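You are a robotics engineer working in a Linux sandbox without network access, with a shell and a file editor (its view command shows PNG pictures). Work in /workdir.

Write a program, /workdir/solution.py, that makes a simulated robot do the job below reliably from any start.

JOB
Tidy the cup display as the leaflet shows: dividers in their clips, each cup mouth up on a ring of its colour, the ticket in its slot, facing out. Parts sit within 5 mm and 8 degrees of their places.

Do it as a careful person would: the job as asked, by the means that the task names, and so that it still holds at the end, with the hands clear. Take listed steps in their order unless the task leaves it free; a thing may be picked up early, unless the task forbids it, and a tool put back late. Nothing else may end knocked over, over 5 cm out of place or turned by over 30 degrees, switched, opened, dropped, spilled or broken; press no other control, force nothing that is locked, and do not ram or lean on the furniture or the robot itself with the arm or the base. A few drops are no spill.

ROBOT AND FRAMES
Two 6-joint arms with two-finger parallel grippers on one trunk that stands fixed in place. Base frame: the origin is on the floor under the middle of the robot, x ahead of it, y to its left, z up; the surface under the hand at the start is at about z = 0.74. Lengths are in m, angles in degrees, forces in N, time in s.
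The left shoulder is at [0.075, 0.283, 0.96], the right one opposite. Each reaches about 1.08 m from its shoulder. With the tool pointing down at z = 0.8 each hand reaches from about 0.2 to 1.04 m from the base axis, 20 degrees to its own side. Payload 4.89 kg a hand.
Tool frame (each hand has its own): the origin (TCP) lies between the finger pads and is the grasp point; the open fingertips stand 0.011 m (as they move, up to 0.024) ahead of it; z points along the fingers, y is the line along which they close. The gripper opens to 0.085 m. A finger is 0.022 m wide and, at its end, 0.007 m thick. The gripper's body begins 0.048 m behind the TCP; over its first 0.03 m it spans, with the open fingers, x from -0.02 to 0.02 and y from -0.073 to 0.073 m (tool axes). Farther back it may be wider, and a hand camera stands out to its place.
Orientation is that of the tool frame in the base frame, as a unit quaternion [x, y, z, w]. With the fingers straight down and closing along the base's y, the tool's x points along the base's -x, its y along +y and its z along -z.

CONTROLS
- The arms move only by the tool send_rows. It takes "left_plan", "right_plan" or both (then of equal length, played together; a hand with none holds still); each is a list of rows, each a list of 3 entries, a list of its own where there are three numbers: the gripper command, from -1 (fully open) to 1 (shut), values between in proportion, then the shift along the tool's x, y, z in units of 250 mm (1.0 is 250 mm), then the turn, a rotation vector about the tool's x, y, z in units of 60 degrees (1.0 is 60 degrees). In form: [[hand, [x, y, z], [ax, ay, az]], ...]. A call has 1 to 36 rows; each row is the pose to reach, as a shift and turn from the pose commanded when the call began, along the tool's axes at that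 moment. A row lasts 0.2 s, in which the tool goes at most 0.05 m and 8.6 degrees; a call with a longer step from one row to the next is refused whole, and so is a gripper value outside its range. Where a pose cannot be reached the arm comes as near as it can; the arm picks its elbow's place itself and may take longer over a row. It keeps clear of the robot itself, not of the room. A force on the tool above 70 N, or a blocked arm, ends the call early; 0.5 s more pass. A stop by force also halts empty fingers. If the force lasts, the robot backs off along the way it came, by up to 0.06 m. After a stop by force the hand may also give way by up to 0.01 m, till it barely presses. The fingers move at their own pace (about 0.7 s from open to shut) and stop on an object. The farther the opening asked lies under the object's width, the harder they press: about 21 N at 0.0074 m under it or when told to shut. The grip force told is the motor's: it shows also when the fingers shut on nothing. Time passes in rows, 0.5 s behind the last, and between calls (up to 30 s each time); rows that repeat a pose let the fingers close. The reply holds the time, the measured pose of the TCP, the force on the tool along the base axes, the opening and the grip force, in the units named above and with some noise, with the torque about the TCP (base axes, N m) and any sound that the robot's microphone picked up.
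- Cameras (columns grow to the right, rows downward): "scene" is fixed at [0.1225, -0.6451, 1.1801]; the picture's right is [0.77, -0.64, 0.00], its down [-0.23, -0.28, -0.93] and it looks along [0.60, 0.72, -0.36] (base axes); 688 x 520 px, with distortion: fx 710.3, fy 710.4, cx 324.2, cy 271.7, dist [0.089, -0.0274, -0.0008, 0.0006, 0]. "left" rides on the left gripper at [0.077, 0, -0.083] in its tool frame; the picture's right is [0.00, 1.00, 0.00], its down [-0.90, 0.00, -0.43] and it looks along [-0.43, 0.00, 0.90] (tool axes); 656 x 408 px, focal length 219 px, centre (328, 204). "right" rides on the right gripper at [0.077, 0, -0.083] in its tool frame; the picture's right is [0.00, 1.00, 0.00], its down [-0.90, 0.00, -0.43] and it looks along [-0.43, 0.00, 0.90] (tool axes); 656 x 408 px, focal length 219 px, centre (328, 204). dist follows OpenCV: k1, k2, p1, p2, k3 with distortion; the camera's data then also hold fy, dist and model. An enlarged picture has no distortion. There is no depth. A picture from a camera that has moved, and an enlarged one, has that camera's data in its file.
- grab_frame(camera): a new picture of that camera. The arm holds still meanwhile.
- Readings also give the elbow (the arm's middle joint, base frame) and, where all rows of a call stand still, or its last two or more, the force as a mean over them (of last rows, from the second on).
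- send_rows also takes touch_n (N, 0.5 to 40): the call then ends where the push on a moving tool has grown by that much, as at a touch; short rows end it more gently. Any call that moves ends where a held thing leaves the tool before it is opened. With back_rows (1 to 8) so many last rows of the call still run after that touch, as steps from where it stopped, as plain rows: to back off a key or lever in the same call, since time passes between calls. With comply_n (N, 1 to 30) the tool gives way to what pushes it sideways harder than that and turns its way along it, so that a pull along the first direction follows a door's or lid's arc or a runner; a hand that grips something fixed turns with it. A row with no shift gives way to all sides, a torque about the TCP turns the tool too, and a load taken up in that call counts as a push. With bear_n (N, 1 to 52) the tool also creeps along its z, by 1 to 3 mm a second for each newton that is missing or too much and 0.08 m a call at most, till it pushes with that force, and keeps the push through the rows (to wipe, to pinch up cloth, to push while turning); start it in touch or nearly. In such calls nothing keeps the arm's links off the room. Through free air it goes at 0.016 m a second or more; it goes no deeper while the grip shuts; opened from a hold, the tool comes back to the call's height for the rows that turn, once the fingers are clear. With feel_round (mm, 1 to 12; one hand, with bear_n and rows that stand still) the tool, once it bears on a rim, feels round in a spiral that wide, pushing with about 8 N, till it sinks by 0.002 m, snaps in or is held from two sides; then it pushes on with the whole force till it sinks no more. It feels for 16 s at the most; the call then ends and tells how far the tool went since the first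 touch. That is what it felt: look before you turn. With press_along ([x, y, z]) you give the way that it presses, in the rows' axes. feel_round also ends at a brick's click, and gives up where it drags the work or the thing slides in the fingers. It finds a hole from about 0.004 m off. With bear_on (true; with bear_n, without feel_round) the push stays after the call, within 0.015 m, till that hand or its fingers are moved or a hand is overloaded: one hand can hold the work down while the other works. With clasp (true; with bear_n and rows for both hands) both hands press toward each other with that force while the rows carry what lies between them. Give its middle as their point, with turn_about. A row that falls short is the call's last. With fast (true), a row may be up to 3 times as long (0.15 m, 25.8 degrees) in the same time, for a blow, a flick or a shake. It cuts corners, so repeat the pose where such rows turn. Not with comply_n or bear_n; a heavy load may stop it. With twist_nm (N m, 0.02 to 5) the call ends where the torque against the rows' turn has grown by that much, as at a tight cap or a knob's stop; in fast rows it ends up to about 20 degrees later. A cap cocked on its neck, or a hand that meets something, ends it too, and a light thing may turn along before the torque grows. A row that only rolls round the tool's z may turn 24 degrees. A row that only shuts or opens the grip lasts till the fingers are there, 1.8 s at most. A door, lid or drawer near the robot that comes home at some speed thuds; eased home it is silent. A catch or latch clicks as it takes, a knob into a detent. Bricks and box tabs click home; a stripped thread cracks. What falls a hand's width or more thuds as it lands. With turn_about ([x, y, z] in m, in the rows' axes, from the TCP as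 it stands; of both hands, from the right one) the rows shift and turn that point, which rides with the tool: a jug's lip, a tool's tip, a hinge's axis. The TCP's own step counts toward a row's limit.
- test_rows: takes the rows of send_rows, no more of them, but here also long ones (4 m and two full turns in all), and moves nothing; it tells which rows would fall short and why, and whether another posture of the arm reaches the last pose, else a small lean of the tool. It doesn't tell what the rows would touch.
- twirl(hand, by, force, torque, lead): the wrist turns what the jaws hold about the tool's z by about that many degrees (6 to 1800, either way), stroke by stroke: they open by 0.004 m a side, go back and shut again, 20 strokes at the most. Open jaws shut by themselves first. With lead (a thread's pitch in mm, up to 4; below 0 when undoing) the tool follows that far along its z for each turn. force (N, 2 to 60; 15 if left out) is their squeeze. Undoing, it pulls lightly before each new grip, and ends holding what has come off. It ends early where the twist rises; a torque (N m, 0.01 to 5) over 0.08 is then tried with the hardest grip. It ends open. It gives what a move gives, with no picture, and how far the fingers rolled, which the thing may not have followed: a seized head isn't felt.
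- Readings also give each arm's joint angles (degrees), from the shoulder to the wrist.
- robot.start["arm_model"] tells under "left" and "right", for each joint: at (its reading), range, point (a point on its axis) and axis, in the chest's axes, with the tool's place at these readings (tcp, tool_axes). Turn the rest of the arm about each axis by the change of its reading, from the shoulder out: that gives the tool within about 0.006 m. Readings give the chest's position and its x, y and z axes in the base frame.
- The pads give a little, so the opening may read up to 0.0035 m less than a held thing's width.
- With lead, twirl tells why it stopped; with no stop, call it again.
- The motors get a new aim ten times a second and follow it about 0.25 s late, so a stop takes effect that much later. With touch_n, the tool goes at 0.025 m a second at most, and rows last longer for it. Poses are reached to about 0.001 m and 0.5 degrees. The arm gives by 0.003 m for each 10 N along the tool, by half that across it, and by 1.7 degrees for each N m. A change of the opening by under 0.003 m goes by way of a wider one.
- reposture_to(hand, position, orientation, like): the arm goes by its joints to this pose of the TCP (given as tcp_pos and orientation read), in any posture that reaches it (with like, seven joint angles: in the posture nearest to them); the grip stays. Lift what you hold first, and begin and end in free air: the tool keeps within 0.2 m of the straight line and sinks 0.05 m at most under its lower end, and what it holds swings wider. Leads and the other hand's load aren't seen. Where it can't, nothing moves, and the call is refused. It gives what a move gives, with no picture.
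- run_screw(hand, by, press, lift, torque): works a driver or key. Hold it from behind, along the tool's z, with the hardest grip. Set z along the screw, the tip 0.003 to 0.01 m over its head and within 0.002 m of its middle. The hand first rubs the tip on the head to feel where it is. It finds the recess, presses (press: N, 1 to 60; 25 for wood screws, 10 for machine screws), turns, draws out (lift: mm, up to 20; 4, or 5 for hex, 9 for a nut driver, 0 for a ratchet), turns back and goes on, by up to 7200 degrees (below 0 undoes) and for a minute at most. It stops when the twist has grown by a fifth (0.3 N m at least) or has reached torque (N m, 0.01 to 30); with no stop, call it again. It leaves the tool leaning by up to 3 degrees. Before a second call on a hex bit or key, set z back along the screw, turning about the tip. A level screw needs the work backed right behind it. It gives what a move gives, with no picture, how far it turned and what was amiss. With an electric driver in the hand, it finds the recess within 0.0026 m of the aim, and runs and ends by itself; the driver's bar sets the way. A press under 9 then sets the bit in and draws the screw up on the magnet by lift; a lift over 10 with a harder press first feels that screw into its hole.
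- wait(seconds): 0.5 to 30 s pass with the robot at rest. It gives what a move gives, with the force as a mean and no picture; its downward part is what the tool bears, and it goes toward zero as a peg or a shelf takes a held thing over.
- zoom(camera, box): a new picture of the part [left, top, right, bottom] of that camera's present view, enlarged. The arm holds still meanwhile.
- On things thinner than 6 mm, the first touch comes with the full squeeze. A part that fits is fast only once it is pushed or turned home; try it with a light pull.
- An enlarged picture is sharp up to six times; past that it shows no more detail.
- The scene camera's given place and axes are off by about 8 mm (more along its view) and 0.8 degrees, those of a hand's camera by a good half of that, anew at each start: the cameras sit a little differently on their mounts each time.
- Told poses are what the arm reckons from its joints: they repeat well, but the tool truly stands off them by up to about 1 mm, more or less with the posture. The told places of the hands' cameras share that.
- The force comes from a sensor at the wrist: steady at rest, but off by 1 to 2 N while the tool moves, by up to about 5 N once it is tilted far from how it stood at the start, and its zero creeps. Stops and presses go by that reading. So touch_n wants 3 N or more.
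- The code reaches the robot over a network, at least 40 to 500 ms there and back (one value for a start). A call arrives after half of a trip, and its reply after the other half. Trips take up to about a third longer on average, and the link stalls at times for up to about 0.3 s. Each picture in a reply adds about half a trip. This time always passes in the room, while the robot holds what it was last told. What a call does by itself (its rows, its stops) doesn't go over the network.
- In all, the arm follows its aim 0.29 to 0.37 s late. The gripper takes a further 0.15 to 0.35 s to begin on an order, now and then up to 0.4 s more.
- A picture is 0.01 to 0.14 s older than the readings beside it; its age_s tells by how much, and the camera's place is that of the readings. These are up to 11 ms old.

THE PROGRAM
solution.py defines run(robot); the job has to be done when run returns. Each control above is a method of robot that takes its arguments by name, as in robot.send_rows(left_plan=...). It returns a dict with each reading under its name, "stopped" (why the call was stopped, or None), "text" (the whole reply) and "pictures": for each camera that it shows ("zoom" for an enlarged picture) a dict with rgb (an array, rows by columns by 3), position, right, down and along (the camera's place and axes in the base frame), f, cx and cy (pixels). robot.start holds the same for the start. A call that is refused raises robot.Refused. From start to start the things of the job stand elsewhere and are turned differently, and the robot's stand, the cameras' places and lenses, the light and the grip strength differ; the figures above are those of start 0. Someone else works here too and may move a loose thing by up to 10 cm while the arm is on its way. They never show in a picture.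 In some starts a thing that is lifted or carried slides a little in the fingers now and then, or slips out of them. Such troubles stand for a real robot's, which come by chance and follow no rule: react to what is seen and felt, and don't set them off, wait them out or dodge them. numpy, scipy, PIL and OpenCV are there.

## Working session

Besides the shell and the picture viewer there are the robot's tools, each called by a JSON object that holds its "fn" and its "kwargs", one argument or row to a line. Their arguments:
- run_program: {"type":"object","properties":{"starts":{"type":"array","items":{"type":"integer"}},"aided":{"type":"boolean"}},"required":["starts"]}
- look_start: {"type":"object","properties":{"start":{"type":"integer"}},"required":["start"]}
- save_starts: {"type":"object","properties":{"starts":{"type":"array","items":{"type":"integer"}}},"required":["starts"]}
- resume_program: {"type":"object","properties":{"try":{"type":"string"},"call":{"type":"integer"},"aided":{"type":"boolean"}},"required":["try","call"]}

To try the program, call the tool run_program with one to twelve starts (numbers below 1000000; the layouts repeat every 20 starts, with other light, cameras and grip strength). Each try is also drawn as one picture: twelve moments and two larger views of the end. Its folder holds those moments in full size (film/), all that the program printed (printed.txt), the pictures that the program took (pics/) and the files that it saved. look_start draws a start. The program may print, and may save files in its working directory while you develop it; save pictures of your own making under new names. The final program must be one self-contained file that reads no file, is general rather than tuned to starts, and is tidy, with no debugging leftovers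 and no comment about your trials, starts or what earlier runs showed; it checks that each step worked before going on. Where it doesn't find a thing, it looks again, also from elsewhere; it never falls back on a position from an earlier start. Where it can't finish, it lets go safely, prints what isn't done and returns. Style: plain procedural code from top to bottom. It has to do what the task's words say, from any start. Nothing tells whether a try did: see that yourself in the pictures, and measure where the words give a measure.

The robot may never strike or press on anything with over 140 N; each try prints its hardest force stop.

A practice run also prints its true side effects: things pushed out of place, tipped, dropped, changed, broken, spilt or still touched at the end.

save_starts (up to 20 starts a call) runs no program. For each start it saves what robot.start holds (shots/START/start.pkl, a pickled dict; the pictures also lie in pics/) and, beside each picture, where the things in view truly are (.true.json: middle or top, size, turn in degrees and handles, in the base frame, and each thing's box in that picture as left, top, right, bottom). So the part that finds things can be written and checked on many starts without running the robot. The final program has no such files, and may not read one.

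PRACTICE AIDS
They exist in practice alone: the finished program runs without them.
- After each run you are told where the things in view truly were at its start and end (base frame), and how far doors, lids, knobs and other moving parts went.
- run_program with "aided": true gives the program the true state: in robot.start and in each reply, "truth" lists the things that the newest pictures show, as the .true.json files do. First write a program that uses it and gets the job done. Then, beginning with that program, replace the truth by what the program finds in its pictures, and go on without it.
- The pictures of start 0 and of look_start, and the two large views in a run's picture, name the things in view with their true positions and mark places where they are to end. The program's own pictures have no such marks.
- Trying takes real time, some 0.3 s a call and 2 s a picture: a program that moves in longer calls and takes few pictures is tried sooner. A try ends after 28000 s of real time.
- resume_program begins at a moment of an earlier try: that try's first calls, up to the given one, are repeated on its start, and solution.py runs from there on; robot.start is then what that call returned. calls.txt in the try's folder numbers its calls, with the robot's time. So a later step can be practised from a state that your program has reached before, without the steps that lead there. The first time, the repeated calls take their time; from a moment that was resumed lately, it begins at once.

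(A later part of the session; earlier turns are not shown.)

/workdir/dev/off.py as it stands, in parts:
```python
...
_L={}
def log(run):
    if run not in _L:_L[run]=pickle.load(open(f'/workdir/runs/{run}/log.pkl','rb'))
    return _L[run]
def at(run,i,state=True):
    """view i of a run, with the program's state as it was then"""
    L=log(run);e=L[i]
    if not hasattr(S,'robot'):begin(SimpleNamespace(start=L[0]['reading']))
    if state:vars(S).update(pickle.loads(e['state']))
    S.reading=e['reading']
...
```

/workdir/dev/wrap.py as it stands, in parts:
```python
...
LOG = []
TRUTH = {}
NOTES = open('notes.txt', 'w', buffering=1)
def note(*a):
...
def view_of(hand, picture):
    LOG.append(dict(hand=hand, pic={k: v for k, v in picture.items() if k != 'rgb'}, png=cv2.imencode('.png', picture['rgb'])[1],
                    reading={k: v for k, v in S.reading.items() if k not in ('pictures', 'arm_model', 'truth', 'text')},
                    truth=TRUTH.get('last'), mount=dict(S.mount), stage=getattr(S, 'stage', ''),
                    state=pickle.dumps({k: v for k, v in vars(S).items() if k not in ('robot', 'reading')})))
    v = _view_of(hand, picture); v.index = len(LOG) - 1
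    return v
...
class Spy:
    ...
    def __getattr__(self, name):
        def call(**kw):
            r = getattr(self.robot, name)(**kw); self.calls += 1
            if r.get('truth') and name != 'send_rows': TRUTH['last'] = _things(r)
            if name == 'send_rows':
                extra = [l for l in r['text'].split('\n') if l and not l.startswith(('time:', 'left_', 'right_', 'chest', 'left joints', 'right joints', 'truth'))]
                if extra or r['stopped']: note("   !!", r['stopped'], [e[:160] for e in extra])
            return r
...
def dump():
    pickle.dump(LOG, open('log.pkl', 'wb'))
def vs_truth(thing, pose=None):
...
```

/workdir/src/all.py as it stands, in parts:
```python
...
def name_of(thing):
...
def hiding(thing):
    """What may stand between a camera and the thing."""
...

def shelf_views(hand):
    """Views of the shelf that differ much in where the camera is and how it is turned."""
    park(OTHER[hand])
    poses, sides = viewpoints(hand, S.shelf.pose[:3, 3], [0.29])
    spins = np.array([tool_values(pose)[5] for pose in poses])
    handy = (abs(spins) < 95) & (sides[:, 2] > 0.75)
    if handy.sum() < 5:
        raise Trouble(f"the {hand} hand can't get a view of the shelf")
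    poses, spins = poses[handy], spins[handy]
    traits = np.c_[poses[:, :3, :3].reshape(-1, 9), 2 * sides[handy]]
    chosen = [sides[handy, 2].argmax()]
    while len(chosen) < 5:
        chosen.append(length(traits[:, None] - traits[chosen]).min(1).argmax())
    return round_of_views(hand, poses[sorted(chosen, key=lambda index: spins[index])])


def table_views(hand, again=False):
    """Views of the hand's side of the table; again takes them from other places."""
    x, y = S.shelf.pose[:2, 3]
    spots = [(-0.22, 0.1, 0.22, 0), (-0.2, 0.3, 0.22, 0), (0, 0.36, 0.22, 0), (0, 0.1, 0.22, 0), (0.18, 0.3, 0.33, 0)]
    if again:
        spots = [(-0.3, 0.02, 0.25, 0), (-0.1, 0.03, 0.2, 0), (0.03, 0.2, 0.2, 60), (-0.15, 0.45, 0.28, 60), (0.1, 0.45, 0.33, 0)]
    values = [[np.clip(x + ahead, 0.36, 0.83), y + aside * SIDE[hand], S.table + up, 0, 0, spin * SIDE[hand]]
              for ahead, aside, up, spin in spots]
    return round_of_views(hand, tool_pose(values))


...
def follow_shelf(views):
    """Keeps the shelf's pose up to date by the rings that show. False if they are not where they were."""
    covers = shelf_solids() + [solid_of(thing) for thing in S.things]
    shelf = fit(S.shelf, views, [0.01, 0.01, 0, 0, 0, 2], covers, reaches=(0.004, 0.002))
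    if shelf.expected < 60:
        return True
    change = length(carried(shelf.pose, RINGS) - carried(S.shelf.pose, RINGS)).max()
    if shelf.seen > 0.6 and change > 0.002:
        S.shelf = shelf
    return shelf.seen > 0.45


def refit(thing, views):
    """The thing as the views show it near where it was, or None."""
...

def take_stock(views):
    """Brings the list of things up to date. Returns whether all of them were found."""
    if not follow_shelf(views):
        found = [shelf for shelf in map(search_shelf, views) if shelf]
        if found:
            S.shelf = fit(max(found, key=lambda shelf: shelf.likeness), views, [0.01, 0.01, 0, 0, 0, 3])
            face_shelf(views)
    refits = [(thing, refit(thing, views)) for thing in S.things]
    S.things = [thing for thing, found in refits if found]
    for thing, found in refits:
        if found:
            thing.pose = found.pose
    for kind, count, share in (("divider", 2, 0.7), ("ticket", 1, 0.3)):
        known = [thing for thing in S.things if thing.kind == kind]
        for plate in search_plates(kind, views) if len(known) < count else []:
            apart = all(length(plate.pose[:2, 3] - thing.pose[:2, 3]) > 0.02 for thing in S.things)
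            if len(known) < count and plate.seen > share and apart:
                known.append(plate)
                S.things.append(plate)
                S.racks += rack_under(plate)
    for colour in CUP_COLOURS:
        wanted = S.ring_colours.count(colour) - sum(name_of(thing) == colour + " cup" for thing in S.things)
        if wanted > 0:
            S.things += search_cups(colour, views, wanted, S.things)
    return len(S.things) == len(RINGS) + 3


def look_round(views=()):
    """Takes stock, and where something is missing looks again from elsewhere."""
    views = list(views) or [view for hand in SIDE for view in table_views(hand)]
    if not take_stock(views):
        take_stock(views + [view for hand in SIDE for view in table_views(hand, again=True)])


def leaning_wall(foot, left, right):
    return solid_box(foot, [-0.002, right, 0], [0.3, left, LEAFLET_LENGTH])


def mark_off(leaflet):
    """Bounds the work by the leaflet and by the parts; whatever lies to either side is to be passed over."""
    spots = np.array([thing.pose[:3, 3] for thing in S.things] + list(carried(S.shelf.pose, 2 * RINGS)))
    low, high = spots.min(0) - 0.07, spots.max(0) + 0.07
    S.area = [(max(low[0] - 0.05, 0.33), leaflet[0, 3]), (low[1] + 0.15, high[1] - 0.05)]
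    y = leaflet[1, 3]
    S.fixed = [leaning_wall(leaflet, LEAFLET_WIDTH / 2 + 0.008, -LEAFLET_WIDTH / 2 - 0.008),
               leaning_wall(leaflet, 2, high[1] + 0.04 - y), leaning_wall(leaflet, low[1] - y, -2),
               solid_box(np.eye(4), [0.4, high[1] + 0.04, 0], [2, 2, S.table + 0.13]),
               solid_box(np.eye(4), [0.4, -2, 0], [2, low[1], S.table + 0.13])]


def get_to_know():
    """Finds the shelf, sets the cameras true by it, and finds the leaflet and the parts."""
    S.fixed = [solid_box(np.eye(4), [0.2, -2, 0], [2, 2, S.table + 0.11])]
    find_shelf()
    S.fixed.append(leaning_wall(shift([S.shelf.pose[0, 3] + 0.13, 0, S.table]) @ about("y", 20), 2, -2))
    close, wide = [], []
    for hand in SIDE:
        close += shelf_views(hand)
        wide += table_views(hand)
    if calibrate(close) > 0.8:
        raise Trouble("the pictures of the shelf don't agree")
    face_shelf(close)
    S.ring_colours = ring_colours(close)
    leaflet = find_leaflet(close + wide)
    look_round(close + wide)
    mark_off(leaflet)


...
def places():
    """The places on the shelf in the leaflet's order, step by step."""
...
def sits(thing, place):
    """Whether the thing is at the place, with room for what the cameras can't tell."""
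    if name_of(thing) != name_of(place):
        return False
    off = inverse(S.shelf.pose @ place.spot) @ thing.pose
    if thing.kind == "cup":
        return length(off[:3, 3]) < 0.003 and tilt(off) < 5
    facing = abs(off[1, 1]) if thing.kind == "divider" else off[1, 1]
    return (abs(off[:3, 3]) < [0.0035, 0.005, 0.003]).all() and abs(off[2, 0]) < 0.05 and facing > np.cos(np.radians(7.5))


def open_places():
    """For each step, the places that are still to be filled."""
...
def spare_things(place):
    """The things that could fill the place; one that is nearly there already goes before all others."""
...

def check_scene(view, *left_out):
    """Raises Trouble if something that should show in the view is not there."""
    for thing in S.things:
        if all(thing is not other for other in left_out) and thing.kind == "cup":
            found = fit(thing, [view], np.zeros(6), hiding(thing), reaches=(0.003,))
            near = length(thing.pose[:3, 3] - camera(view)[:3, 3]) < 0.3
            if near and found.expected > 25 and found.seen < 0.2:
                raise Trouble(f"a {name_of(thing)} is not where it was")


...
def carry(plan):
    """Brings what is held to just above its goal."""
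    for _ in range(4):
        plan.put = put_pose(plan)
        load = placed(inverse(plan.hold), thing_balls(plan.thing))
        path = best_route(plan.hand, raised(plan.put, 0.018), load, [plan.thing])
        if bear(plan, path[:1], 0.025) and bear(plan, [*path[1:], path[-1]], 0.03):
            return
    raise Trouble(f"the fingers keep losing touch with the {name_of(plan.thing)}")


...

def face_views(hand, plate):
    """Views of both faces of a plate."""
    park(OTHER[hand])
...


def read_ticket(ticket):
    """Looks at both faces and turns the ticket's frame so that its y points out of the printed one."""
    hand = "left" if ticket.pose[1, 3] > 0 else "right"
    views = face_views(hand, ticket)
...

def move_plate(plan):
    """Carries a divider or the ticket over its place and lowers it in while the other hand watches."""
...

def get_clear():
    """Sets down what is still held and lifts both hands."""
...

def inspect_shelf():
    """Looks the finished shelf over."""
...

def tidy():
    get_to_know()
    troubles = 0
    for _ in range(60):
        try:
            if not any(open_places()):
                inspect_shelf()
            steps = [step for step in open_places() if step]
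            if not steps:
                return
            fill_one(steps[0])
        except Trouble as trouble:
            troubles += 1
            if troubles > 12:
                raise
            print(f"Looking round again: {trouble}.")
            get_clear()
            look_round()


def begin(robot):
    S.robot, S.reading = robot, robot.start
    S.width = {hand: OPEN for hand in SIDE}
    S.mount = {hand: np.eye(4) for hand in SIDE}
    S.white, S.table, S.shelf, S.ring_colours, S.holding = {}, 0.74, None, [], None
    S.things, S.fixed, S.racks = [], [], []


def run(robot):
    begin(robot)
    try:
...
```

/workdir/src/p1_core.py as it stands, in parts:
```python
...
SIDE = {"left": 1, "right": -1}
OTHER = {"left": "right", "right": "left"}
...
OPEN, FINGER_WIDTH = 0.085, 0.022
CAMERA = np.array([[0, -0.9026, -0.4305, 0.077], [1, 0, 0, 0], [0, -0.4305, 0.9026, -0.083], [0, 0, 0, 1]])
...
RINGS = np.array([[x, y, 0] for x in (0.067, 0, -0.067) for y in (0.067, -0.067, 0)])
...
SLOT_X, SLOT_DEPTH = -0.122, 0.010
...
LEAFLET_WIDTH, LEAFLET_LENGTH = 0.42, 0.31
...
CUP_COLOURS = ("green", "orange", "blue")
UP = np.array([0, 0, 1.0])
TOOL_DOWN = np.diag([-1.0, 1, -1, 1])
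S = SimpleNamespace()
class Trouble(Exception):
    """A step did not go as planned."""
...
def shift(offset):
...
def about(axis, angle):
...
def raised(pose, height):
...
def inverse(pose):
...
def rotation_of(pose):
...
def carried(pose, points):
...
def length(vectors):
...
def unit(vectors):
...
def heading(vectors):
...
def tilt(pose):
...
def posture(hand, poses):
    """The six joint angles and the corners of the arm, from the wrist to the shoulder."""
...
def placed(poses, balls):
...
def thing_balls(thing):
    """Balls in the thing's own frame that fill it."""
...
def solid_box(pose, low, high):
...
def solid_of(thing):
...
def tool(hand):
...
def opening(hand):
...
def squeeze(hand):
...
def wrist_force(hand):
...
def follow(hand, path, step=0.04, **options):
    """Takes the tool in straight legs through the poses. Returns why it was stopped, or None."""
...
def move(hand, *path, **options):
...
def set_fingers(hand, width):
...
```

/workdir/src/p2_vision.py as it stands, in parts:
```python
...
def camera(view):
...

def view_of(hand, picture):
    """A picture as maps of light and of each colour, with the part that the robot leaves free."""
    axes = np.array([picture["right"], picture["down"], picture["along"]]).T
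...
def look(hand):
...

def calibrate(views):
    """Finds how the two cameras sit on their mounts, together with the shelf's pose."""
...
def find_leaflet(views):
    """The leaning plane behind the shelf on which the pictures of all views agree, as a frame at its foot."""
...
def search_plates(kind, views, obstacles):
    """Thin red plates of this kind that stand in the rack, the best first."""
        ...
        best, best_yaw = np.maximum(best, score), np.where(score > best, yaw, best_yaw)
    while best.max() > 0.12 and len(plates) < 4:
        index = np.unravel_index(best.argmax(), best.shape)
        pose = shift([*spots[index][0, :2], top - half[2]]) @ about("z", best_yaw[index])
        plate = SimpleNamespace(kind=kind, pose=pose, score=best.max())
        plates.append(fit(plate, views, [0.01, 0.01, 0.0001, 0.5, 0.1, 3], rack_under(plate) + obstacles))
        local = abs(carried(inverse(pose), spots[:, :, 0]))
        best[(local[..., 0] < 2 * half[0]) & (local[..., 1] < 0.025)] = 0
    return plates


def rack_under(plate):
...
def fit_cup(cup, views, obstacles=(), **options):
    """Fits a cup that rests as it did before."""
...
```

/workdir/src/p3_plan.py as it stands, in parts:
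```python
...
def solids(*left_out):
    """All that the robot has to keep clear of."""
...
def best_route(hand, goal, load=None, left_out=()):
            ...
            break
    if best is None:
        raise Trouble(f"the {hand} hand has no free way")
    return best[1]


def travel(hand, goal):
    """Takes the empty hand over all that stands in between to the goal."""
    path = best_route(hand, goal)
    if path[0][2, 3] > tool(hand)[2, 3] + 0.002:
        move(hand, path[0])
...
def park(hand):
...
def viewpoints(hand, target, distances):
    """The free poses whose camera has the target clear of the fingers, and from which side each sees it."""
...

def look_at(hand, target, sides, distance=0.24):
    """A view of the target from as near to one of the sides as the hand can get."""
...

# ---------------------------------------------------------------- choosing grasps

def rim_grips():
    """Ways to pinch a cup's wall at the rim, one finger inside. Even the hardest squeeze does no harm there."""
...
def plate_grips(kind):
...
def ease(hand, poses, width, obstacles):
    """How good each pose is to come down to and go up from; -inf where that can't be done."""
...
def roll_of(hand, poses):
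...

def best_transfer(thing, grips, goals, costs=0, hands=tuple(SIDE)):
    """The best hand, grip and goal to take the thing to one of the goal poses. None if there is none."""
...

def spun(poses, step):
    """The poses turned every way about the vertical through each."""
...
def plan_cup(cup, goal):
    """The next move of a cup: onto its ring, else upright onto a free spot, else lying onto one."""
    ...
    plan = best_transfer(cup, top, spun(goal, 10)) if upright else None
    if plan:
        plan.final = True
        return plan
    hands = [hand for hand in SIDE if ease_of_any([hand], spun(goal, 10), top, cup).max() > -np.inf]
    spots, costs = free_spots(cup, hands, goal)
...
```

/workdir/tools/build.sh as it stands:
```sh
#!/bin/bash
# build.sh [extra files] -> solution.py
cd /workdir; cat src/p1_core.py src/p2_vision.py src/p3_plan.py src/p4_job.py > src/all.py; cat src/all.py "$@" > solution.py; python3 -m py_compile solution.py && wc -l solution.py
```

```bash
cd /workdir/dev; python3 t_x.py 2>&1
```

```text
1 divider [([0.665, -0.396, 0.791], 0, 0.8, 0.57, 649), ([0.665, -0.351, 0.791], 0, 0.39, 0.93, 509), ([0.526, 0.532, 0.791], -89, 0.15, 0.18, 232)]
1 ticket [([0.645, -0.441, 0.767], 0, 0.5, 0.82, 152), ([0.858, 0.064, 0.767], 75, 0.23, 0.15, 736), ([0.889, 0.041, 0.767], -13, 0.2, 0.28, 768), ([0.649, -0.544, 0.767], -87, 0.18, 0.19, 264)]
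   cups 9 [0.88 0.85 0.88 0.94 0.8  0.95 0.86 0.83 0.88] 7.7
2 divider [([0.665, -0.295, 0.791], 0, 0.83, 0.83, 436), ([0.665, -0.25, 0.791], 0, 0.36, 0.93, 461)]
2 ticket [([0.645, -0.34, 0.767], 0, 0.66, 0.91, 134), ([0.85, 0.221, 0.767], 75, 0.26, 0.21, 600), ([0.877, 0.194, 0.767], -5, 0.16, 0.26, 409)]
   cups 9 [0.82 0.84 0.95 0.95 0.81 0.95 0.8  0.84 0.89] 9.0
4 divider [([0.765, -0.344, 0.79], 0, 0.85, 0.81, 491), ([0.765, -0.299, 0.79], 0, 0.53, 0.92, 507)]
4 ticket [([0.745, -0.389, 0.766], 0, 0.72, 0.97, 122), ([0.938, 0.133, 0.766], 72, 0.24, 0.16, 835), ([0.968, 0.11, 0.766], -12, 0.19, 0.26, 788), ([0.372, 0.61, 0.766], -72, 0.13, 0.0, 49)]
   cups 9 [0.83 0.67 0.68 0.91 0.8  0.93 0.84 0.81 0.92] 10.1
8 divider [([0.665, -0.246, 0.791], 0, 0.81, 0.83, 434), ([0.665, -0.2, 0.791], 0, 0.41, 0.92, 443), ([0.738, -0.547, 0.791], -87, 0.14, 0.23, 242)]
8 ticket [([0.645, -0.291, 0.767], 0, 0.7, 0.81, 164), ([0.851, 0.218, 0.767], 72, 0.21, 0.14, 815), ([0.881, 0.198, 0.767], -1, 0.17, 0.25, 598)]
   cups 9 [0.83 0.86 0.89 0.92 0.79 0.96 0.83 0.85 0.92] 7.9
0 divider [([0.665, -0.295, 0.791], 0, 0.79, 0.87, 411), ([0.665, -0.25, 0.791], 0, 0.31, 0.96, 450), ([0.322, -0.024, 0.791], -90, 0.13, 0.0, 136), ([0.628, -0.626, 0.791], -36, 0.12, 0.0, 112)]
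0 ticket [([0.645, -0.34, 0.767], 0, 0.76, 0.98, 125), ([0.636, -0.506, 0.767], -90, 0.28, 0.3, 260), ([0.843, 0.147, 0.767], 77, 0.25, 0.12, 930), ([0.926, -0.612, 0.767], -42, 0.16, 0.0, 137)]
   cups 9 [0.87 0.77 0.82 0.92 0.84 0.94 0.84 0.82 0.93] 7.7
3 divider [([0.665, -0.345, 0.791], 0, 0.86, 0.79, 484), ([0.665, -0.3, 0.791], 0, 0.43, 0.94, 477)]
3 ticket [([0.645, -0.39, 0.767], 0, 0.64, 0.97, 120), ([0.836, 0.13, 0.767], 74, 0.25, 0.13, 753), ([0.866, 0.105, 0.767], -9, 0.16, 0.21, 602), ([0.641, -0.508, 0.767], -96, 0.16, 0.33, 442)]
   cups 9 [0.81 0.76 0.93 0.95 0.82 0.95 0.87 0.87 0.89] 8.8
```

```bash
cd /workdir; cp -r src src_013; python3 - <<'E'
def sub(path, old, new):
    s=open(path).read()
    assert s.count(old)==1, (path, s.count(old), old)
    open(path,'w').write(s.replace(old,new))
def between(path, a, b, new):
    s=open(path).read(); i=s.index(a); j=s.index(b,i) if b else len(s)
    open(path,'w').write(s[:i]+new+s[j:])
p1,p2,p3,p4=['src/'+n for n in ('p1_core.py','p2_vision.py','p3_plan.py','p4_job.py')]
sub(p2,'''        plate = SimpleNamespace(kind=kind, pose=pose, score=best.max())
        plates.append(fit(plate, views, [0.01, 0.01, 0.0001, 0.5, 0.1, 3], rack_under(plate) + obstacles))
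''','''        plates.append(SimpleNamespace(kind=kind, pose=pose))
''')
sub(p2,"while best.max() > 0.12 and len(plates) < 4:","while best.max() > 0.2 and len(plates) < 3:")
sub(p2,'''        best[(local[..., 0] < 2 * half[0]) & (local[..., 1] < 0.025)] = 0
    return plates
''','''        best[(local[..., 0] < 2 * half[0]) & (local[..., 1] < 0.025)] = 0
    return [fit(plate, views, [0.01, 0.01, 0.0001, 0.5, 0.1, 3],
                obstacles + rack_under(plate) + [solid_of(other) for other in plates if other is not plate]) for plate in plates]
''')
between(p3,"def best_transfer","def spun",'''def best_transfer(thing, grips, goals, costs=0):
    """The best hand, hold and goal to take the thing to one of the goal poses. None if there is none.

    After troubles in a row the choice is shaken, so that the same way isn't tried for ever.
    """
    obstacles = solids(thing)
    spins = about("z", np.arange(0, 360, 10 if thing.kind == "cup" and abs(thing.pose[2, 2]) > 0.95 else 180))
    best = None
    for hand, grip in product(SIDE, grips):
        holds = spins @ grip.pose
        picks = ease(hand, thing.pose @ holds, grip.open, obstacles) - grip.cost - S.setbacks * S.chance.random(len(holds))
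        if picks.max() <= (best.score if best else -np.inf):
            continue
        ends = goals @ (holds if thing.kind == "ticket" else holds[:1])[:, None]
        puts, rolls = np.array([ease(hand, poses, grip.open, obstacles) for poses in ends]), roll_of(hand, ends)
        turns = abs(roll_of(hand, thing.pose @ holds)[:, None] - rolls)
        scores = picks[:, None] + puts - costs - 0.006 * turns - 0.002 * abs(rolls)
        pick, put = np.unravel_index(scores.argmax(), scores.shape)
        if scores.max() > (best.score if best else -np.inf):
            goal = ends[min(pick, len(ends) - 1), put] @ inverse(holds[pick])
            best = SimpleNamespace(score=scores.max(), thing=thing, hand=hand, grip=grip, hold=holds[pick], goal=goal, final=True)
    return best


''')
sub(p3,'''    if plan:
        plan.final = True
        return plan
''','''    if plan:
        return plan
''')
sub(p4,'''    if shelf.seen > 0.6 and change > 0.002:
        S.shelf = shelf
''','''    if shelf.seen > 0.6 and change > 0.002:
        if S.holding and S.holding.final:
            S.holding.goal = shelf.pose @ inverse(S.shelf.pose) @ S.holding.goal
        S.shelf = shelf
''')
between(p4,'    for kind, count, share in (("divider"','    for colour in CUP_COLOURS:','''    for kind, count in (("divider", 2), ("ticket", 1)):
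        known = [thing for thing in S.things if thing.kind == kind]
        for plate in search_plates(kind, views, hiding(None)) if len(known) < count else []:
            apart = all(length(plate.pose[:2, 3] - thing.pose[:2, 3]) > 0.02 for thing in S.things)
            if len(known) < count and plate.seen > 0.55 and apart:
                known.append(plate)
                S.things.append(plate)
                S.racks += rack_under(plate)
''')
between(p4,'def look_round','def get_to_know','''def leaning_wall(foot, left, right):
    return solid_box(foot, [-0.002, right, 0], [0.3, left, LEAFLET_LENGTH])


def mark_off():
    """Bounds the work by the leaflet and by where parts have been; whatever lies to either side is to be passed over."""
    S.spots += [thing.pose[:3, 3] for thing in S.things] + list(carried(S.shelf.pose, 2 * RINGS))
    low, high = np.min(S.spots, axis=0) - 0.07, np.max(S.spots, axis=0) + 0.07
    x, y = S.leaflet[:2, 3]
    S.area = [(max(low[0] - 0.05, 0.33), x), (low[1] + 0.15, high[1] - 0.05)]
    S.fixed = [leaning_wall(S.leaflet, LEAFLET_WIDTH / 2 + 0.008, -LEAFLET_WIDTH / 2 - 0.008),
               leaning_wall(S.leaflet, 2, high[1] + 0.04 - y), leaning_wall(S.leaflet, low[1] - y, -2),
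               solid_box(np.eye(4), [0.4, high[1] + 0.04, 0], [2, 2, S.table + 0.13]),
               solid_box(np.eye(4), [0.4, -2, 0], [2, low[1], S.table + 0.13])]


def look_round(views=()):
    """Takes stock, and where something is missing looks again from elsewhere."""
    views = list(views) or [view for hand in SIDE for view in table_views(hand)]
    if not take_stock(views):
        take_stock(views + [view for hand in SIDE for view in table_views(hand, again=True)])
    mark_off()


''')
sub(p4,'''    leaflet = find_leaflet(close + wide)
    look_round(close + wide)
    mark_off(leaflet)
''','''    S.leaflet = find_leaflet(close + wide)
    look_round(close + wide)
''')
sub(p4,"return length(off[:3, 3]) < 0.003 and tilt(off) < 5","return length(off[:3, 3]) < 0.004 and tilt(off) < 5")
between(p4,'def check_scene','def face_views','''def check_scene(view, left_out):
    """Raises Trouble if a cup that should show in the view is not there."""
    for cup in S.things:
        if cup is not left_out and cup.kind == "cup" and length(cup.pose[:3, 3] - camera(view)[:3, 3]) < 0.3:
            found = fit(cup, [view], np.zeros(6), hiding(cup), reaches=(0.003,))
            if found.expected > 34 and found.seen < 0.2:
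                raise Trouble(f"a {name_of(cup)} is not where it was")


def gripping(plan):
    """Whether the fingers stand apart as on something thin, or press as on a cup's body."""
    if not plan.grip.span:
        return 0.0008 < opening(plan.hand) < 0.012
    forces = []
    for _ in range(3):
        S.reading = S.robot.wait(seconds=0.5)
        forces.append(squeeze(plan.hand))
    return np.mean(forces) > (0.25 if S.holding else 0.45)


def close_on(plan):
    """Shuts the fingers. A cup's body would be crushed, so there they close by steps and stop at the first touch."""
    for width in plan.grip.span + np.arange(0.0035, -0.004, -0.001) if plan.grip.span else [0]:
        set_fingers(plan.hand, width)
        if gripping(plan):
            return
    raise Trouble(f"the fingers found no {name_of(plan.thing)}")


def between_pads(hold):
    """The hold on a plate, with the plate brought flat into the plane between the pads."""
    flip = about("z", 0 if hold[1, 1] > 0 else 180)
    hold = flip @ hold
    lean = np.degrees(np.arctan2(-hold[0, 2], -hold[2, 2]))
    return flip @ shift(hold[:3, 3] * [1, 0, 1]) @ about("y", lean) @ TOOL_DOWN


def bear(plan, path, step):
    """Moves with the load. Returns False if the move ended at a loss of touch though the load is still there."""
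    stopped = follow(plan.hand, path, step)
    if stopped and "left the tool" not in stopped:
        raise Trouble(f"a move with the {name_of(plan.thing)} ended early ({stopped})")
    if (stopped or not plan.grip.span) and not gripping(plan):
        S.holding = None
        raise Trouble(f"the {name_of(plan.thing)} has left the fingers")
    plan.thing.pose = tool(plan.hand) @ inverse(plan.hold)
    return not stopped


def take(plan):
    """Goes to the thing, looks at it once more, grips it and lifts it a little."""
    thing, hand = plan.thing, plan.hand
    park(OTHER[hand])
    S.width[hand] = plan.grip.open
    travel(hand, raised(thing.pose @ plan.hold, 0.06))
    view = look(hand)
    if thing.kind == "cup":
        found = fit_cup(thing, [view], hiding(thing))
    else:
        found = fit(thing, [view], [0, 0.004, 0, 0, 0, 1], hiding(thing), reaches=(0.005, 0.0025), frame=thing.pose)
    if found.seen < 0.45 or length(found.pose[:3, 3] - thing.pose[:3, 3]) > 0.005:
        raise Trouble(f"the {name_of(thing)} is not where it was")
    check_scene(view, thing)
    thing.pose = plan.origin = found.pose
    pick = thing.pose @ plan.hold
    move(hand, raised(pick, 0.05))
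    move(hand, pick, touch_n=6)
    close_on(plan)
    plan.hold = inverse(thing.pose) @ tool(hand)
    if thing.kind != "cup":
        plan.hold = between_pads(plan.hold)
    S.holding = plan
    bear(plan, [raised(tool(hand), 0.02)], 0.01)


def carry(plan):
    """Brings what is held to a little above its goal."""
    for _ in range(6):
        load = placed(inverse(plan.hold), thing_balls(plan.thing))
        path = best_route(plan.hand, raised(plan.goal @ plan.hold, 0.02), load, [plan.thing])
        if bear(plan, path[:1], 0.025) and bear(plan, [*path[1:], path[-1]], 0.03):
            return
    raise Trouble(f"the fingers keep losing touch with the {name_of(plan.thing)}")


def let_go(plan):
    """Opens the fingers, draws the hand up and looks at what it left."""
    thing, hand = plan.thing, plan.hand
    thing.pose = tool(hand) @ inverse(plan.hold)
    S.holding = None
    set_fingers(hand, plan.grip.open)
    move(hand, raised(tool(hand), 0.06), step=0.015)
    return look(hand)


def set_down_cup(plan):
    cup, hand, put = plan.thing, plan.hand, plan.goal @ plan.hold
    for _ in range(4):
        if bear(plan, [raised(put, 0.02)], 0.015):
            break
    for _ in range(3):
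        if "left the tool" not in (follow(hand, [raised(put, -0.0003)], touch_n=6) or ""):
            break
    view = let_go(plan)
    cup.pose = plan.goal
    found = fit_cup(cup, [view], hiding(cup))
    if found.seen < 0.45:
        raise Trouble(f"the {name_of(cup)} did not stay as it was set down")
    cup.pose = found.pose


def move_cup(plan):
    take(plan)
    carry(plan)
    view = look(plan.hand)
    if plan.final and not follow_shelf([view]):
        raise Trouble("the shelf is not where it was")
    check_scene(view, plan.thing)
    set_down_cup(plan)


def place_cup(plan):
    """Moves a cup as planned. One that comes to stand a little off its ring is set once more."""
    move_cup(plan)
    if plan.final and length(plan.thing.pose[:3, 3] - plan.goal[:3, 3]) > 0.0025:
        plan = best_transfer(plan.thing, rim_grips(), spun(plan.goal, 10))
        if plan:
            move_cup(plan)


''')
between(p4,'def move_plate','def inspect_shelf','''def see_held_plate(plan, watching):
    """Finds how the plate lies in the fingers by now, also with the other hand's camera if that is watching."""
    plate, hand = plan.thing, plan.hand
    views = [look(hand)] + ([look(OTHER[hand])] if watching else [])
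    plate.pose = tool(hand) @ inverse(plan.hold)
    found = fit(plate, views, [0.004, 0, 0.006, 0, 4, 0], hiding(plate), reaches=(0.014, 0.008, 0.004, 0.0025), frame=tool(hand))
    if found.seen > 0.6 and watching:
        plate.pose, plan.hold = found.pose, inverse(found.pose) @ tool(hand)
    if plan.final and not follow_shelf(views):
        raise Trouble("the shelf is not where it was")


def set_in_plate(plan):
    """Lowers a divider or the ticket in from above while the other hand watches."""
    plate, hand, helper = plan.thing, plan.hand, OTHER[plan.hand]
    sides = [0.75 * side * plate.pose[:3, 1] + 0.66 * UP for side in ((1,) if plate.kind == "ticket" else (1, -1))]
    watching = face(helper, plate.pose[:3, 3], sides)
    lip = 0.046 if plate.kind == "divider" else SLOT_DEPTH + 0.012
    aside = 0.0
    for along in (0, 0, 0.0012, -0.0012, 0.0024, -0.0024, 0.0036, -0.0036):
        for _ in range(3):
            see_held_plate(plan, watching)
            put = plan.goal @ shift([along, aside, 0]) @ plan.hold
            off = inverse(raised(put, lip)) @ tool(hand)
            bear(plan, [raised(put, max(tool(hand)[2, 3] - put[2, 3], lip)), raised(put, lip)], 0.015)
            if length(off[:3, 3]) < 0.003:
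                break
        calm = wrist_force(hand)
        follow(hand, [raised(put, -0.003)], touch_n=7)
        if tool(hand)[2, 3] - put[2, 3] < 0.002:
            break
        aside += np.clip((wrist_force(hand) - calm) @ plan.goal[:3, 1] * 0.0002, -0.0008, 0.0008)
        bear(plan, [raised(put, lip)], 0.015)
    else:
        raise Trouble(f"the {plate.kind} does not go in")
    view = let_go(plan)
    found = refit(plate, [view, look(helper)])
    if not found:
        raise Trouble(f"the {plate.kind} did not stay in")
    plate.pose = found.pose


def place_plate(plan):
    take(plan)
    carry(plan)
    set_in_plate(plan)


def fill_one(step):
    """Makes the next move toward filling one of the step's places."""
    for place in step:
        goal, spare = S.shelf.pose @ place.spot, spare_things(place)
        if place.kind == "cup":
            plans = [plan_cup(cup, goal) for cup in spare if cup.pose[2, 2] > 0.95]
            plans = plans if any(plans) else [plan_cup(cup, goal) for cup in spare]
        else:
            for ticket in spare if place.kind == "ticket" else []:
                read_ticket(ticket)
            goals = goal @ about("z", [0] if place.kind == "ticket" else [0, 180])
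            plans = [best_transfer(plate, plate_grips(place.kind), goals) for plate in spare]
        if any(plans):
            plan = max(filter(None, plans), key=lambda plan: plan.score)
            return place_cup(plan) if place.kind == "cup" else place_plate(plan)
    raise Trouble(f"no way was found to bring a {name_of(step[0])} to its place")


def get_clear():
    """Puts what is still held back where it came from, or else down where it is, and lifts both hands."""
    plan = S.holding
    try:
        if plan:
            plan.goal, plan.final = plan.origin, False
            carry(plan)
            (set_down_cup if plan.thing.kind == "cup" else set_in_plate)(plan)
    except Trouble:
        if S.holding:
            follow(plan.hand, [raised(tool(plan.hand), -0.25)], touch_n=5)
    S.holding = None
    for hand in SIDE:
        if tool(hand)[2, 3] < S.table + 0.2:
            set_fingers(hand, max(S.width[hand], min(OPEN, opening(hand) + 0.012)))
            follow(hand, [raised(tool(hand), S.table + 0.2 - tool(hand)[2, 3])], step=0.02)


''')
between(p4,'def tidy','def run','''def tidy():
    get_to_know()
    for _ in range(70):
        try:
            if not any(open_places()):
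                inspect_shelf()
            steps = [step for step in open_places() if step]
            if not steps:
                return
            fill_one(steps[0])
            S.setbacks = 0
        except Trouble as trouble:
            S.setbacks += 1
            if S.setbacks > 5:
                raise
            print(f"Looking round again: {trouble}.")
            get_clear()
            look_round()


def begin(robot):
    S.robot, S.reading = robot, robot.start
    S.width = {hand: OPEN for hand in SIDE}
    S.mount = {hand: np.eye(4) for hand in SIDE}
    S.white, S.table, S.shelf, S.ring_colours, S.holding = {}, 0.74, None, [], None
    S.things, S.fixed, S.racks, S.spots = [], [], [], []
    S.setbacks, S.chance = 0, np.random.default_rng(0)


''')
between(p3,'def look_at','# ---------------------------------------------------------------- choosing','''def face(hand, target, sides, distance=0.24):
    """Brings the hand's camera to see the target from as near to one of the sides as it can. False if it can't at all."""
    poses, seen_from = viewpoints(hand, target, [distance, 1.25 * distance])
    astray = np.degrees(np.arccos(np.clip(seen_from @ unit(np.array(sides, float)).T, -1, 1))).min(1)
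    rolls = abs(posture(hand, poses)[0][:, 5] - posture(hand, tool(hand))[0][5])
    cost = astray + 0.1 * rolls + 0.15 * tilt(poses @ TOOL_DOWN) + 60 * length((poses @ CAMERA)[:, :3, 3] - target)
    for pose in poses[np.argsort(cost)[:5]]:
        if best_route(hand, pose) is not None:
            travel(hand, pose)
            return True
    return False


def look_at(hand, target, sides, distance=0.24):
    if not face(hand, target, sides, distance):
        raise Trouble(f"the {hand} hand can't get a view")
    return look(hand)


''')
sub(p3,'''    if best is None:
        raise Trouble(f"the {hand} hand has no free way")
    return best[1]
''','''    return best[1] if best else None


def free_route(hand, goal, load=None, left_out=()):
    path = best_route(hand, goal, load, left_out)
    if path is None:
        raise Trouble(f"the {hand} hand has no free way")
    return path
''')
sub(p3,"    path = best_route(hand, goal)\n    if path[0]","    path = free_route(hand, goal)\n    if path[0]")
sub(p4,"path = best_route(plan.hand,","path = free_route(plan.hand,")
E
cat > dev/run_full.py <<'E'
def _spy(name, before=None, after=None):
    f = globals()[name]
    def g(*a, **k):
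        S.stage = name
        if before: before(*a, **k)
        r = f(*a, **k)
        if after: after(r, *a, **k)
        return r
    globals()[name] = g
_spy('take', lambda p: note('== TAKE', name_of(p.thing), p.hand, f"lean {tilt(p.grip.pose @ TOOL_DOWN):.0f} final {int(p.final)} goal {np.round(p.goal[:3,3],3)} tilt {tilt(p.goal):.0f} score {p.score:.1f}", vs_truth(p.thing)),
     lambda r, p: note('   gripped', opening(p.hand), squeeze(p.hand), 'under', round((p.grip.span - S.width[p.hand]) * 1000, 1)))
_spy('see_held_plate', None, lambda r, p, *a: note('   held', a, opening(p.hand), squeeze(p.hand), vs_truth(p.thing)))
_spy('let_go', lambda p: note('   letgo', opening(p.hand), squeeze(p.hand), wrist_force(p.hand), np.round(((tool(p.hand) @ inverse(p.hold))[:3,3]-p.goal[:3,3])*1000,1)))
_spy('set_down_cup', None, lambda r, p: note('   done', vs_truth(p.thing), np.round((p.thing.pose[:3,3]-p.goal[:3,3])*1000,1)))
_spy('set_in_plate', None, lambda r, p: note('   done', vs_truth(p.thing), np.round((inverse(p.goal) @ p.thing.pose)[:3,3]*1000,1)))
_spy('take_stock', None, lambda r, v: note('STOCK', r, len(S.things), [(name_of(t), np.round(t.pose[:3,3],3).tolist(), round(float(tilt(t.pose)))) for t in S.things]))
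_spy('calibrate', None, lambda r, v: note('calib', r, S.shelf.pose[:3,3], heading(S.shelf.pose[:3,0])))
_spy('get_clear', lambda: note('TROUBLE', traceback.format_exc(limit=-2)[-500:].replace('\n', ' | ')))
_spy('shelf_views'); _spy('table_views'); _spy('read_ticket'); _spy('inspect_shelf'); _spy('carry')
_fit = fit
def fit(thing, views, *a, **k):
    r = _fit(thing, views, *a, **k)
    if len(views) <= 2 and S.stage not in ('take_stock', 'shelf_views') and (thing.kind != 'cup' or np.any(a[0])) and hasattr(S.robot, 'calls'):
        note(f"      fit {thing.kind} seen {r.seen:.2f}/{r.expected} moved {np.round((r.pose[:3,3]-thing.pose[:3,3])*1000,1)} {length(rotation_of(inverse(thing.pose) @ r.pose)):.1f}")
    return r
_run = run
def run(robot):
    t0 = time.time()
    try:
        _run(Spy(robot))
    except Exception:
        traceback.print_exc()
    import resource
    print('sim', S.reading['time'], 'real', round(time.time() - t0), 'calls', S.robot.calls, 'views', len(LOG), 'MB', resource.getrusage(resource.RUSAGE_SELF).ru_maxrss // 1024)
    dump()
E
python3 - <<'E'
s=open('/workdir/dev/wrap.py').read()
s=s.replace("def view_of(hand, picture):\n    LOG.append(dict(","def view_of(hand, picture):\n    LOG.append(None); pickle.dump(dict(").replace("if k not in ('robot', 'reading')})))","if k not in ('robot', 'reading')}), call=getattr(S.robot, 'calls', 0)), LOGFILE); LOGFILE.flush()")
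s=s.replace("TRUTH = {}","TRUTH = {}\nLOGFILE = open('log.pkl', 'wb')").replace("    pickle.dump(LOG, open('log.pkl', 'wb'))","    LOGFILE.close()")
s=s.replace("if r.get('truth') and name != 'send_rows'","if r.get('truth') and name == 'grab_frame'").replace("if name == 'send_rows':\n","if name != 'grab_frame':\n")
open('/workdir/dev/wrap.py','w').write(s)
s=open('/workdir/dev/off.py').read()
s=s.replace("    if run not in _L:_L[run]=pickle.load(open(f'/workdir/runs/{run}/log.pkl','rb'))\n","""    if run not in _L:
        f=open(f'/workdir/runs/{run}/log.pkl','rb');L=[]
        try:
            while True:L.append(pickle.load(f))
        except EOFError:pass
        _L[run]=L[0] if isinstance(L[0],list) else L
""")
open('/workdir/dev/off.py','w').write(s)
E
tools/build.sh dev/wrap.py dev/run_full.py; python3 -m pyflakes src/all.py; cat dev/t_plan.py; df -h /workdir | tail -1
```

```text
1523 solution.py
from off import *
# plans the whole job on the true layouts, moving the things in the mind only
def layout(s):
    d=pickle.load(open(f'/workdir/shots/{s}/start.pkl','rb'));begin(SimpleNamespace(start=d))
    T=list({(t['name'],tuple(t['centre'])):t for c in('scene','left','right') for t in json.load(open(f'/workdir/shots/{s}/pics/000_{c}.true.json'))['things']}.values())
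    S.ring_colours=['green','blue','orange']*3;lf=None
    for t in T:
        n,c=t['name'],np.array(t['centre'])
        if n=='cup display shelf':S.shelf=SimpleNamespace(pose=shift([*c[:2],0.752])@about('z',t['yaw']+90)@shift([0.0087,0,0]))
        if 'paper cup' in n:S.things.append(SimpleNamespace(kind='cup',colour=n.split()[0],pose=shift(c)@about('z',t['yaw']-90)@about('y',t['tilt'])))
        if n in('shelf divider','cup price ticket'):
            S.things.append(SimpleNamespace(kind=n.split()[-1],pose=shift(c)));S.racks+=rack_under(S.things[-1])
        if n=='cup display leaflet':lf=c
    dv=max([t.pose[:3,3] for t in S.things if t.kind=='divider'],key=lambda p:p[1])
    if lf is None:lf=dv+[0.255,0.25,0]
    leaflet=shift([lf[0]-0.1,lf[1],0.74])@about('y',30.4)
    mark_off(leaflet)
out=[]
def fake(plan):
    t=plan.thing;pick=t.pose@plan.hold
    put=plan.goal@(plan.hold if t.kind=='ticket' else plan.grip.pose)
    g=[clearance(robot_balls(plan.hand,p,plan.grip.open),solids(t)[1:])*1000 for p in(pick,put)]
    k='^' if getattr(plan,'final',1) else('u' if plan.goal[2,2]>.9 else 'LIE')
    out.append(f"{name_of(t)[0]}{plan.hand[0].upper()}{k}{tilt(plan.grip.pose@TOOL_DOWN):.0f}({g[0]:.0f},{g[1]:.0f})")
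    t.pose=plan.goal
A.move_cup=A.move_plate=fake;A.read_ticket=lambda t:None
if __name__=='__main__':
  for s in map(int,sys.argv[1:]):
    layout(s);out.clear();t0=time.time()
    try:
        for i in range(30):
            st=[x for x in open_places() if x]
            if not st:break
            fill_one(st[0])
    except Trouble as e:out.append(str(e))
    print(s,len(S.things),' '.join(out),f'{time.time()-t0:.0f}s',flush=True)
/dev/vda        252G  3.7G   78G   5% /
python3.13: No module named pyflakes
```

```bash
cd /workdir/dev; python3 - <<'E'
s=open('t_plan.py').read()
s=s.replace("    leaflet=shift(","    S.leaflet=shift(").replace("mark_off(leaflet)","mark_off()").replace("put=plan.goal@(plan.hold if t.kind=='ticket' else plan.grip.pose)","put=plan.goal@plan.hold").replace("A.move_cup=A.move_plate=fake","A.place_cup=A.place_plate=fake")
open('t_plan.py','w').write(s)
E
(timeout 300 python3 t_plan.py 7 18 &  timeout 300 python3 t_plan.py 19 13; wait); cat > ../tools/lint.py <<'E'
import ast,builtins,sys
t=ast.parse(open(sys.argv[1]).read())
top=set(dir(builtins))
for n in t.body:
    if isinstance(n,(ast.FunctionDef,ast.ClassDef)):top.add(n.name)
    elif isinstance(n,(ast.Import,ast.ImportFrom)):top|={(a.asname or a.name).split('.')[0] for a in n.names}
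    else:top|={x.id for x in ast.walk(n) if isinstance(x,ast.Name) and isinstance(x.ctx,ast.Store)}
used=set()
for n in t.body:
    loads={x.id for x in ast.walk(n) if isinstance(x,ast.Name) and isinstance(x.ctx,ast.Load)};used|=loads
    if isinstance(n,ast.FunctionDef):
        st={x.id for x in ast.walk(n) if isinstance(x,ast.Name) and isinstance(x.ctx,ast.Store)}
        args={x.arg for x in ast.walk(n) if isinstance(x,ast.arg)}
        loc=st|args|{x.name for x in ast.walk(n) if isinstance(x,(ast.FunctionDef,ast.ExceptHandler))}
        if loads-loc-top:print('undefined',n.name,loads-loc-top)
        if (st|args)-loads-{'_'}:print('unused local',n.name,(st|args)-loads-{'_'})
        sh=(st|args)&(top-set(dir(builtins)))
        if sh:print('shadows',n.name,sh)
print('unused',top-used-set(dir(builtins))-{'run'})
E
python3 ../tools/lint.py ../src/all.py
```

```text
19 12 dR^0(11,49) dR^0(30,50) gR^6(46,16) bR^6(41,26) oL^6(13,19) gRu60(8,17) gL^6(49,26) bLu60(46,22) bL^6(43,19) oLu46(13,30) oL^6(47,12) gLu60(30,23) gL^6(50,26) bLu53(24,19) bL^6(50,21) oRLIE67(18,37) oRu53(30,18) oR^6(46,12) tR^0(4,3) 9s
7 12 dR^0(11,50) dR^0(23,50) gL^6(47,15) bL^6(17,26) oL^6(45,19) gLu67(11,14) gR^6(50,26) bLu60(21,39) bL^6(50,25) oLu46(19,36) oL^6(50,27) gLu60(28,19) gL^6(50,22) bLu53(6,21) bL^6(44,22) oRLIE60(12,25) oLu53(23,17) oR^6(43,12) tL^0(4,3) 10s
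13 12 dR^0(11,50) dR^0(31,50) gL^6(50,15) bL^6(28,26) oL^6(29,24) gRu60(26,18) gL^6(30,15) bLu60(50,26) bL^6(50,25) oRu53(9,13) oR^6(50,12) gLu60(22,23) gL^6(50,15) bLLIE67(19,50) bLu53(50,23) bL^6(50,22) oLu53(8,30) oL^6(48,22) tR^0(4,3) 6s
18 12 dR^10(10,50) dR^0(30,50) gL^6(13,26) bR^6(14,26) oL^6(47,12) gRu60(50,21) gR^6(50,21) bLu60(42,37) bR^6(50,27) oLLIE74(18,50) oLu60(36,21) oL^6(50,12) gLu53(36,14) gL^6(50,27) bLu53(46,15) bL^6(50,21) oRLIE74(5,50) oLu60(16,50) oR^6(50,12) tR^0(4,3) 10s
shadows gripper_balls {'x'}
shadows thing_balls {'x', 'y'}
shadows clearance {'solids'}
shadows in_sight {'solids'}
unused local shelf_outline {'eye', 'shelf'}
shadows find_edges {'solids'}
shadows fit {'reaches', 'solids'}
shadows find_leaflet {'x', 'y'}
shadows settle_cup {'x', 'y'}
shadows table_views {'x', 'y'}
shadows find_shelf {'x', 'y'}
shadows mark_off {'x', 'y'}
shadows places {'y'}
shadows read_ticket {'face'}
unused set()
```

```bash
cd /workdir; sed -i 's/def face(hand/def aim_camera(hand/; s/if not face(hand/if not aim_camera(hand/' src/p3_plan.py; sed -i 's/watching = face(helper/watching = aim_camera(helper/' src/p4_job.py; tools/build.sh dev/wrap.py dev/run_full.py
```

```text
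1523 solution.py
```

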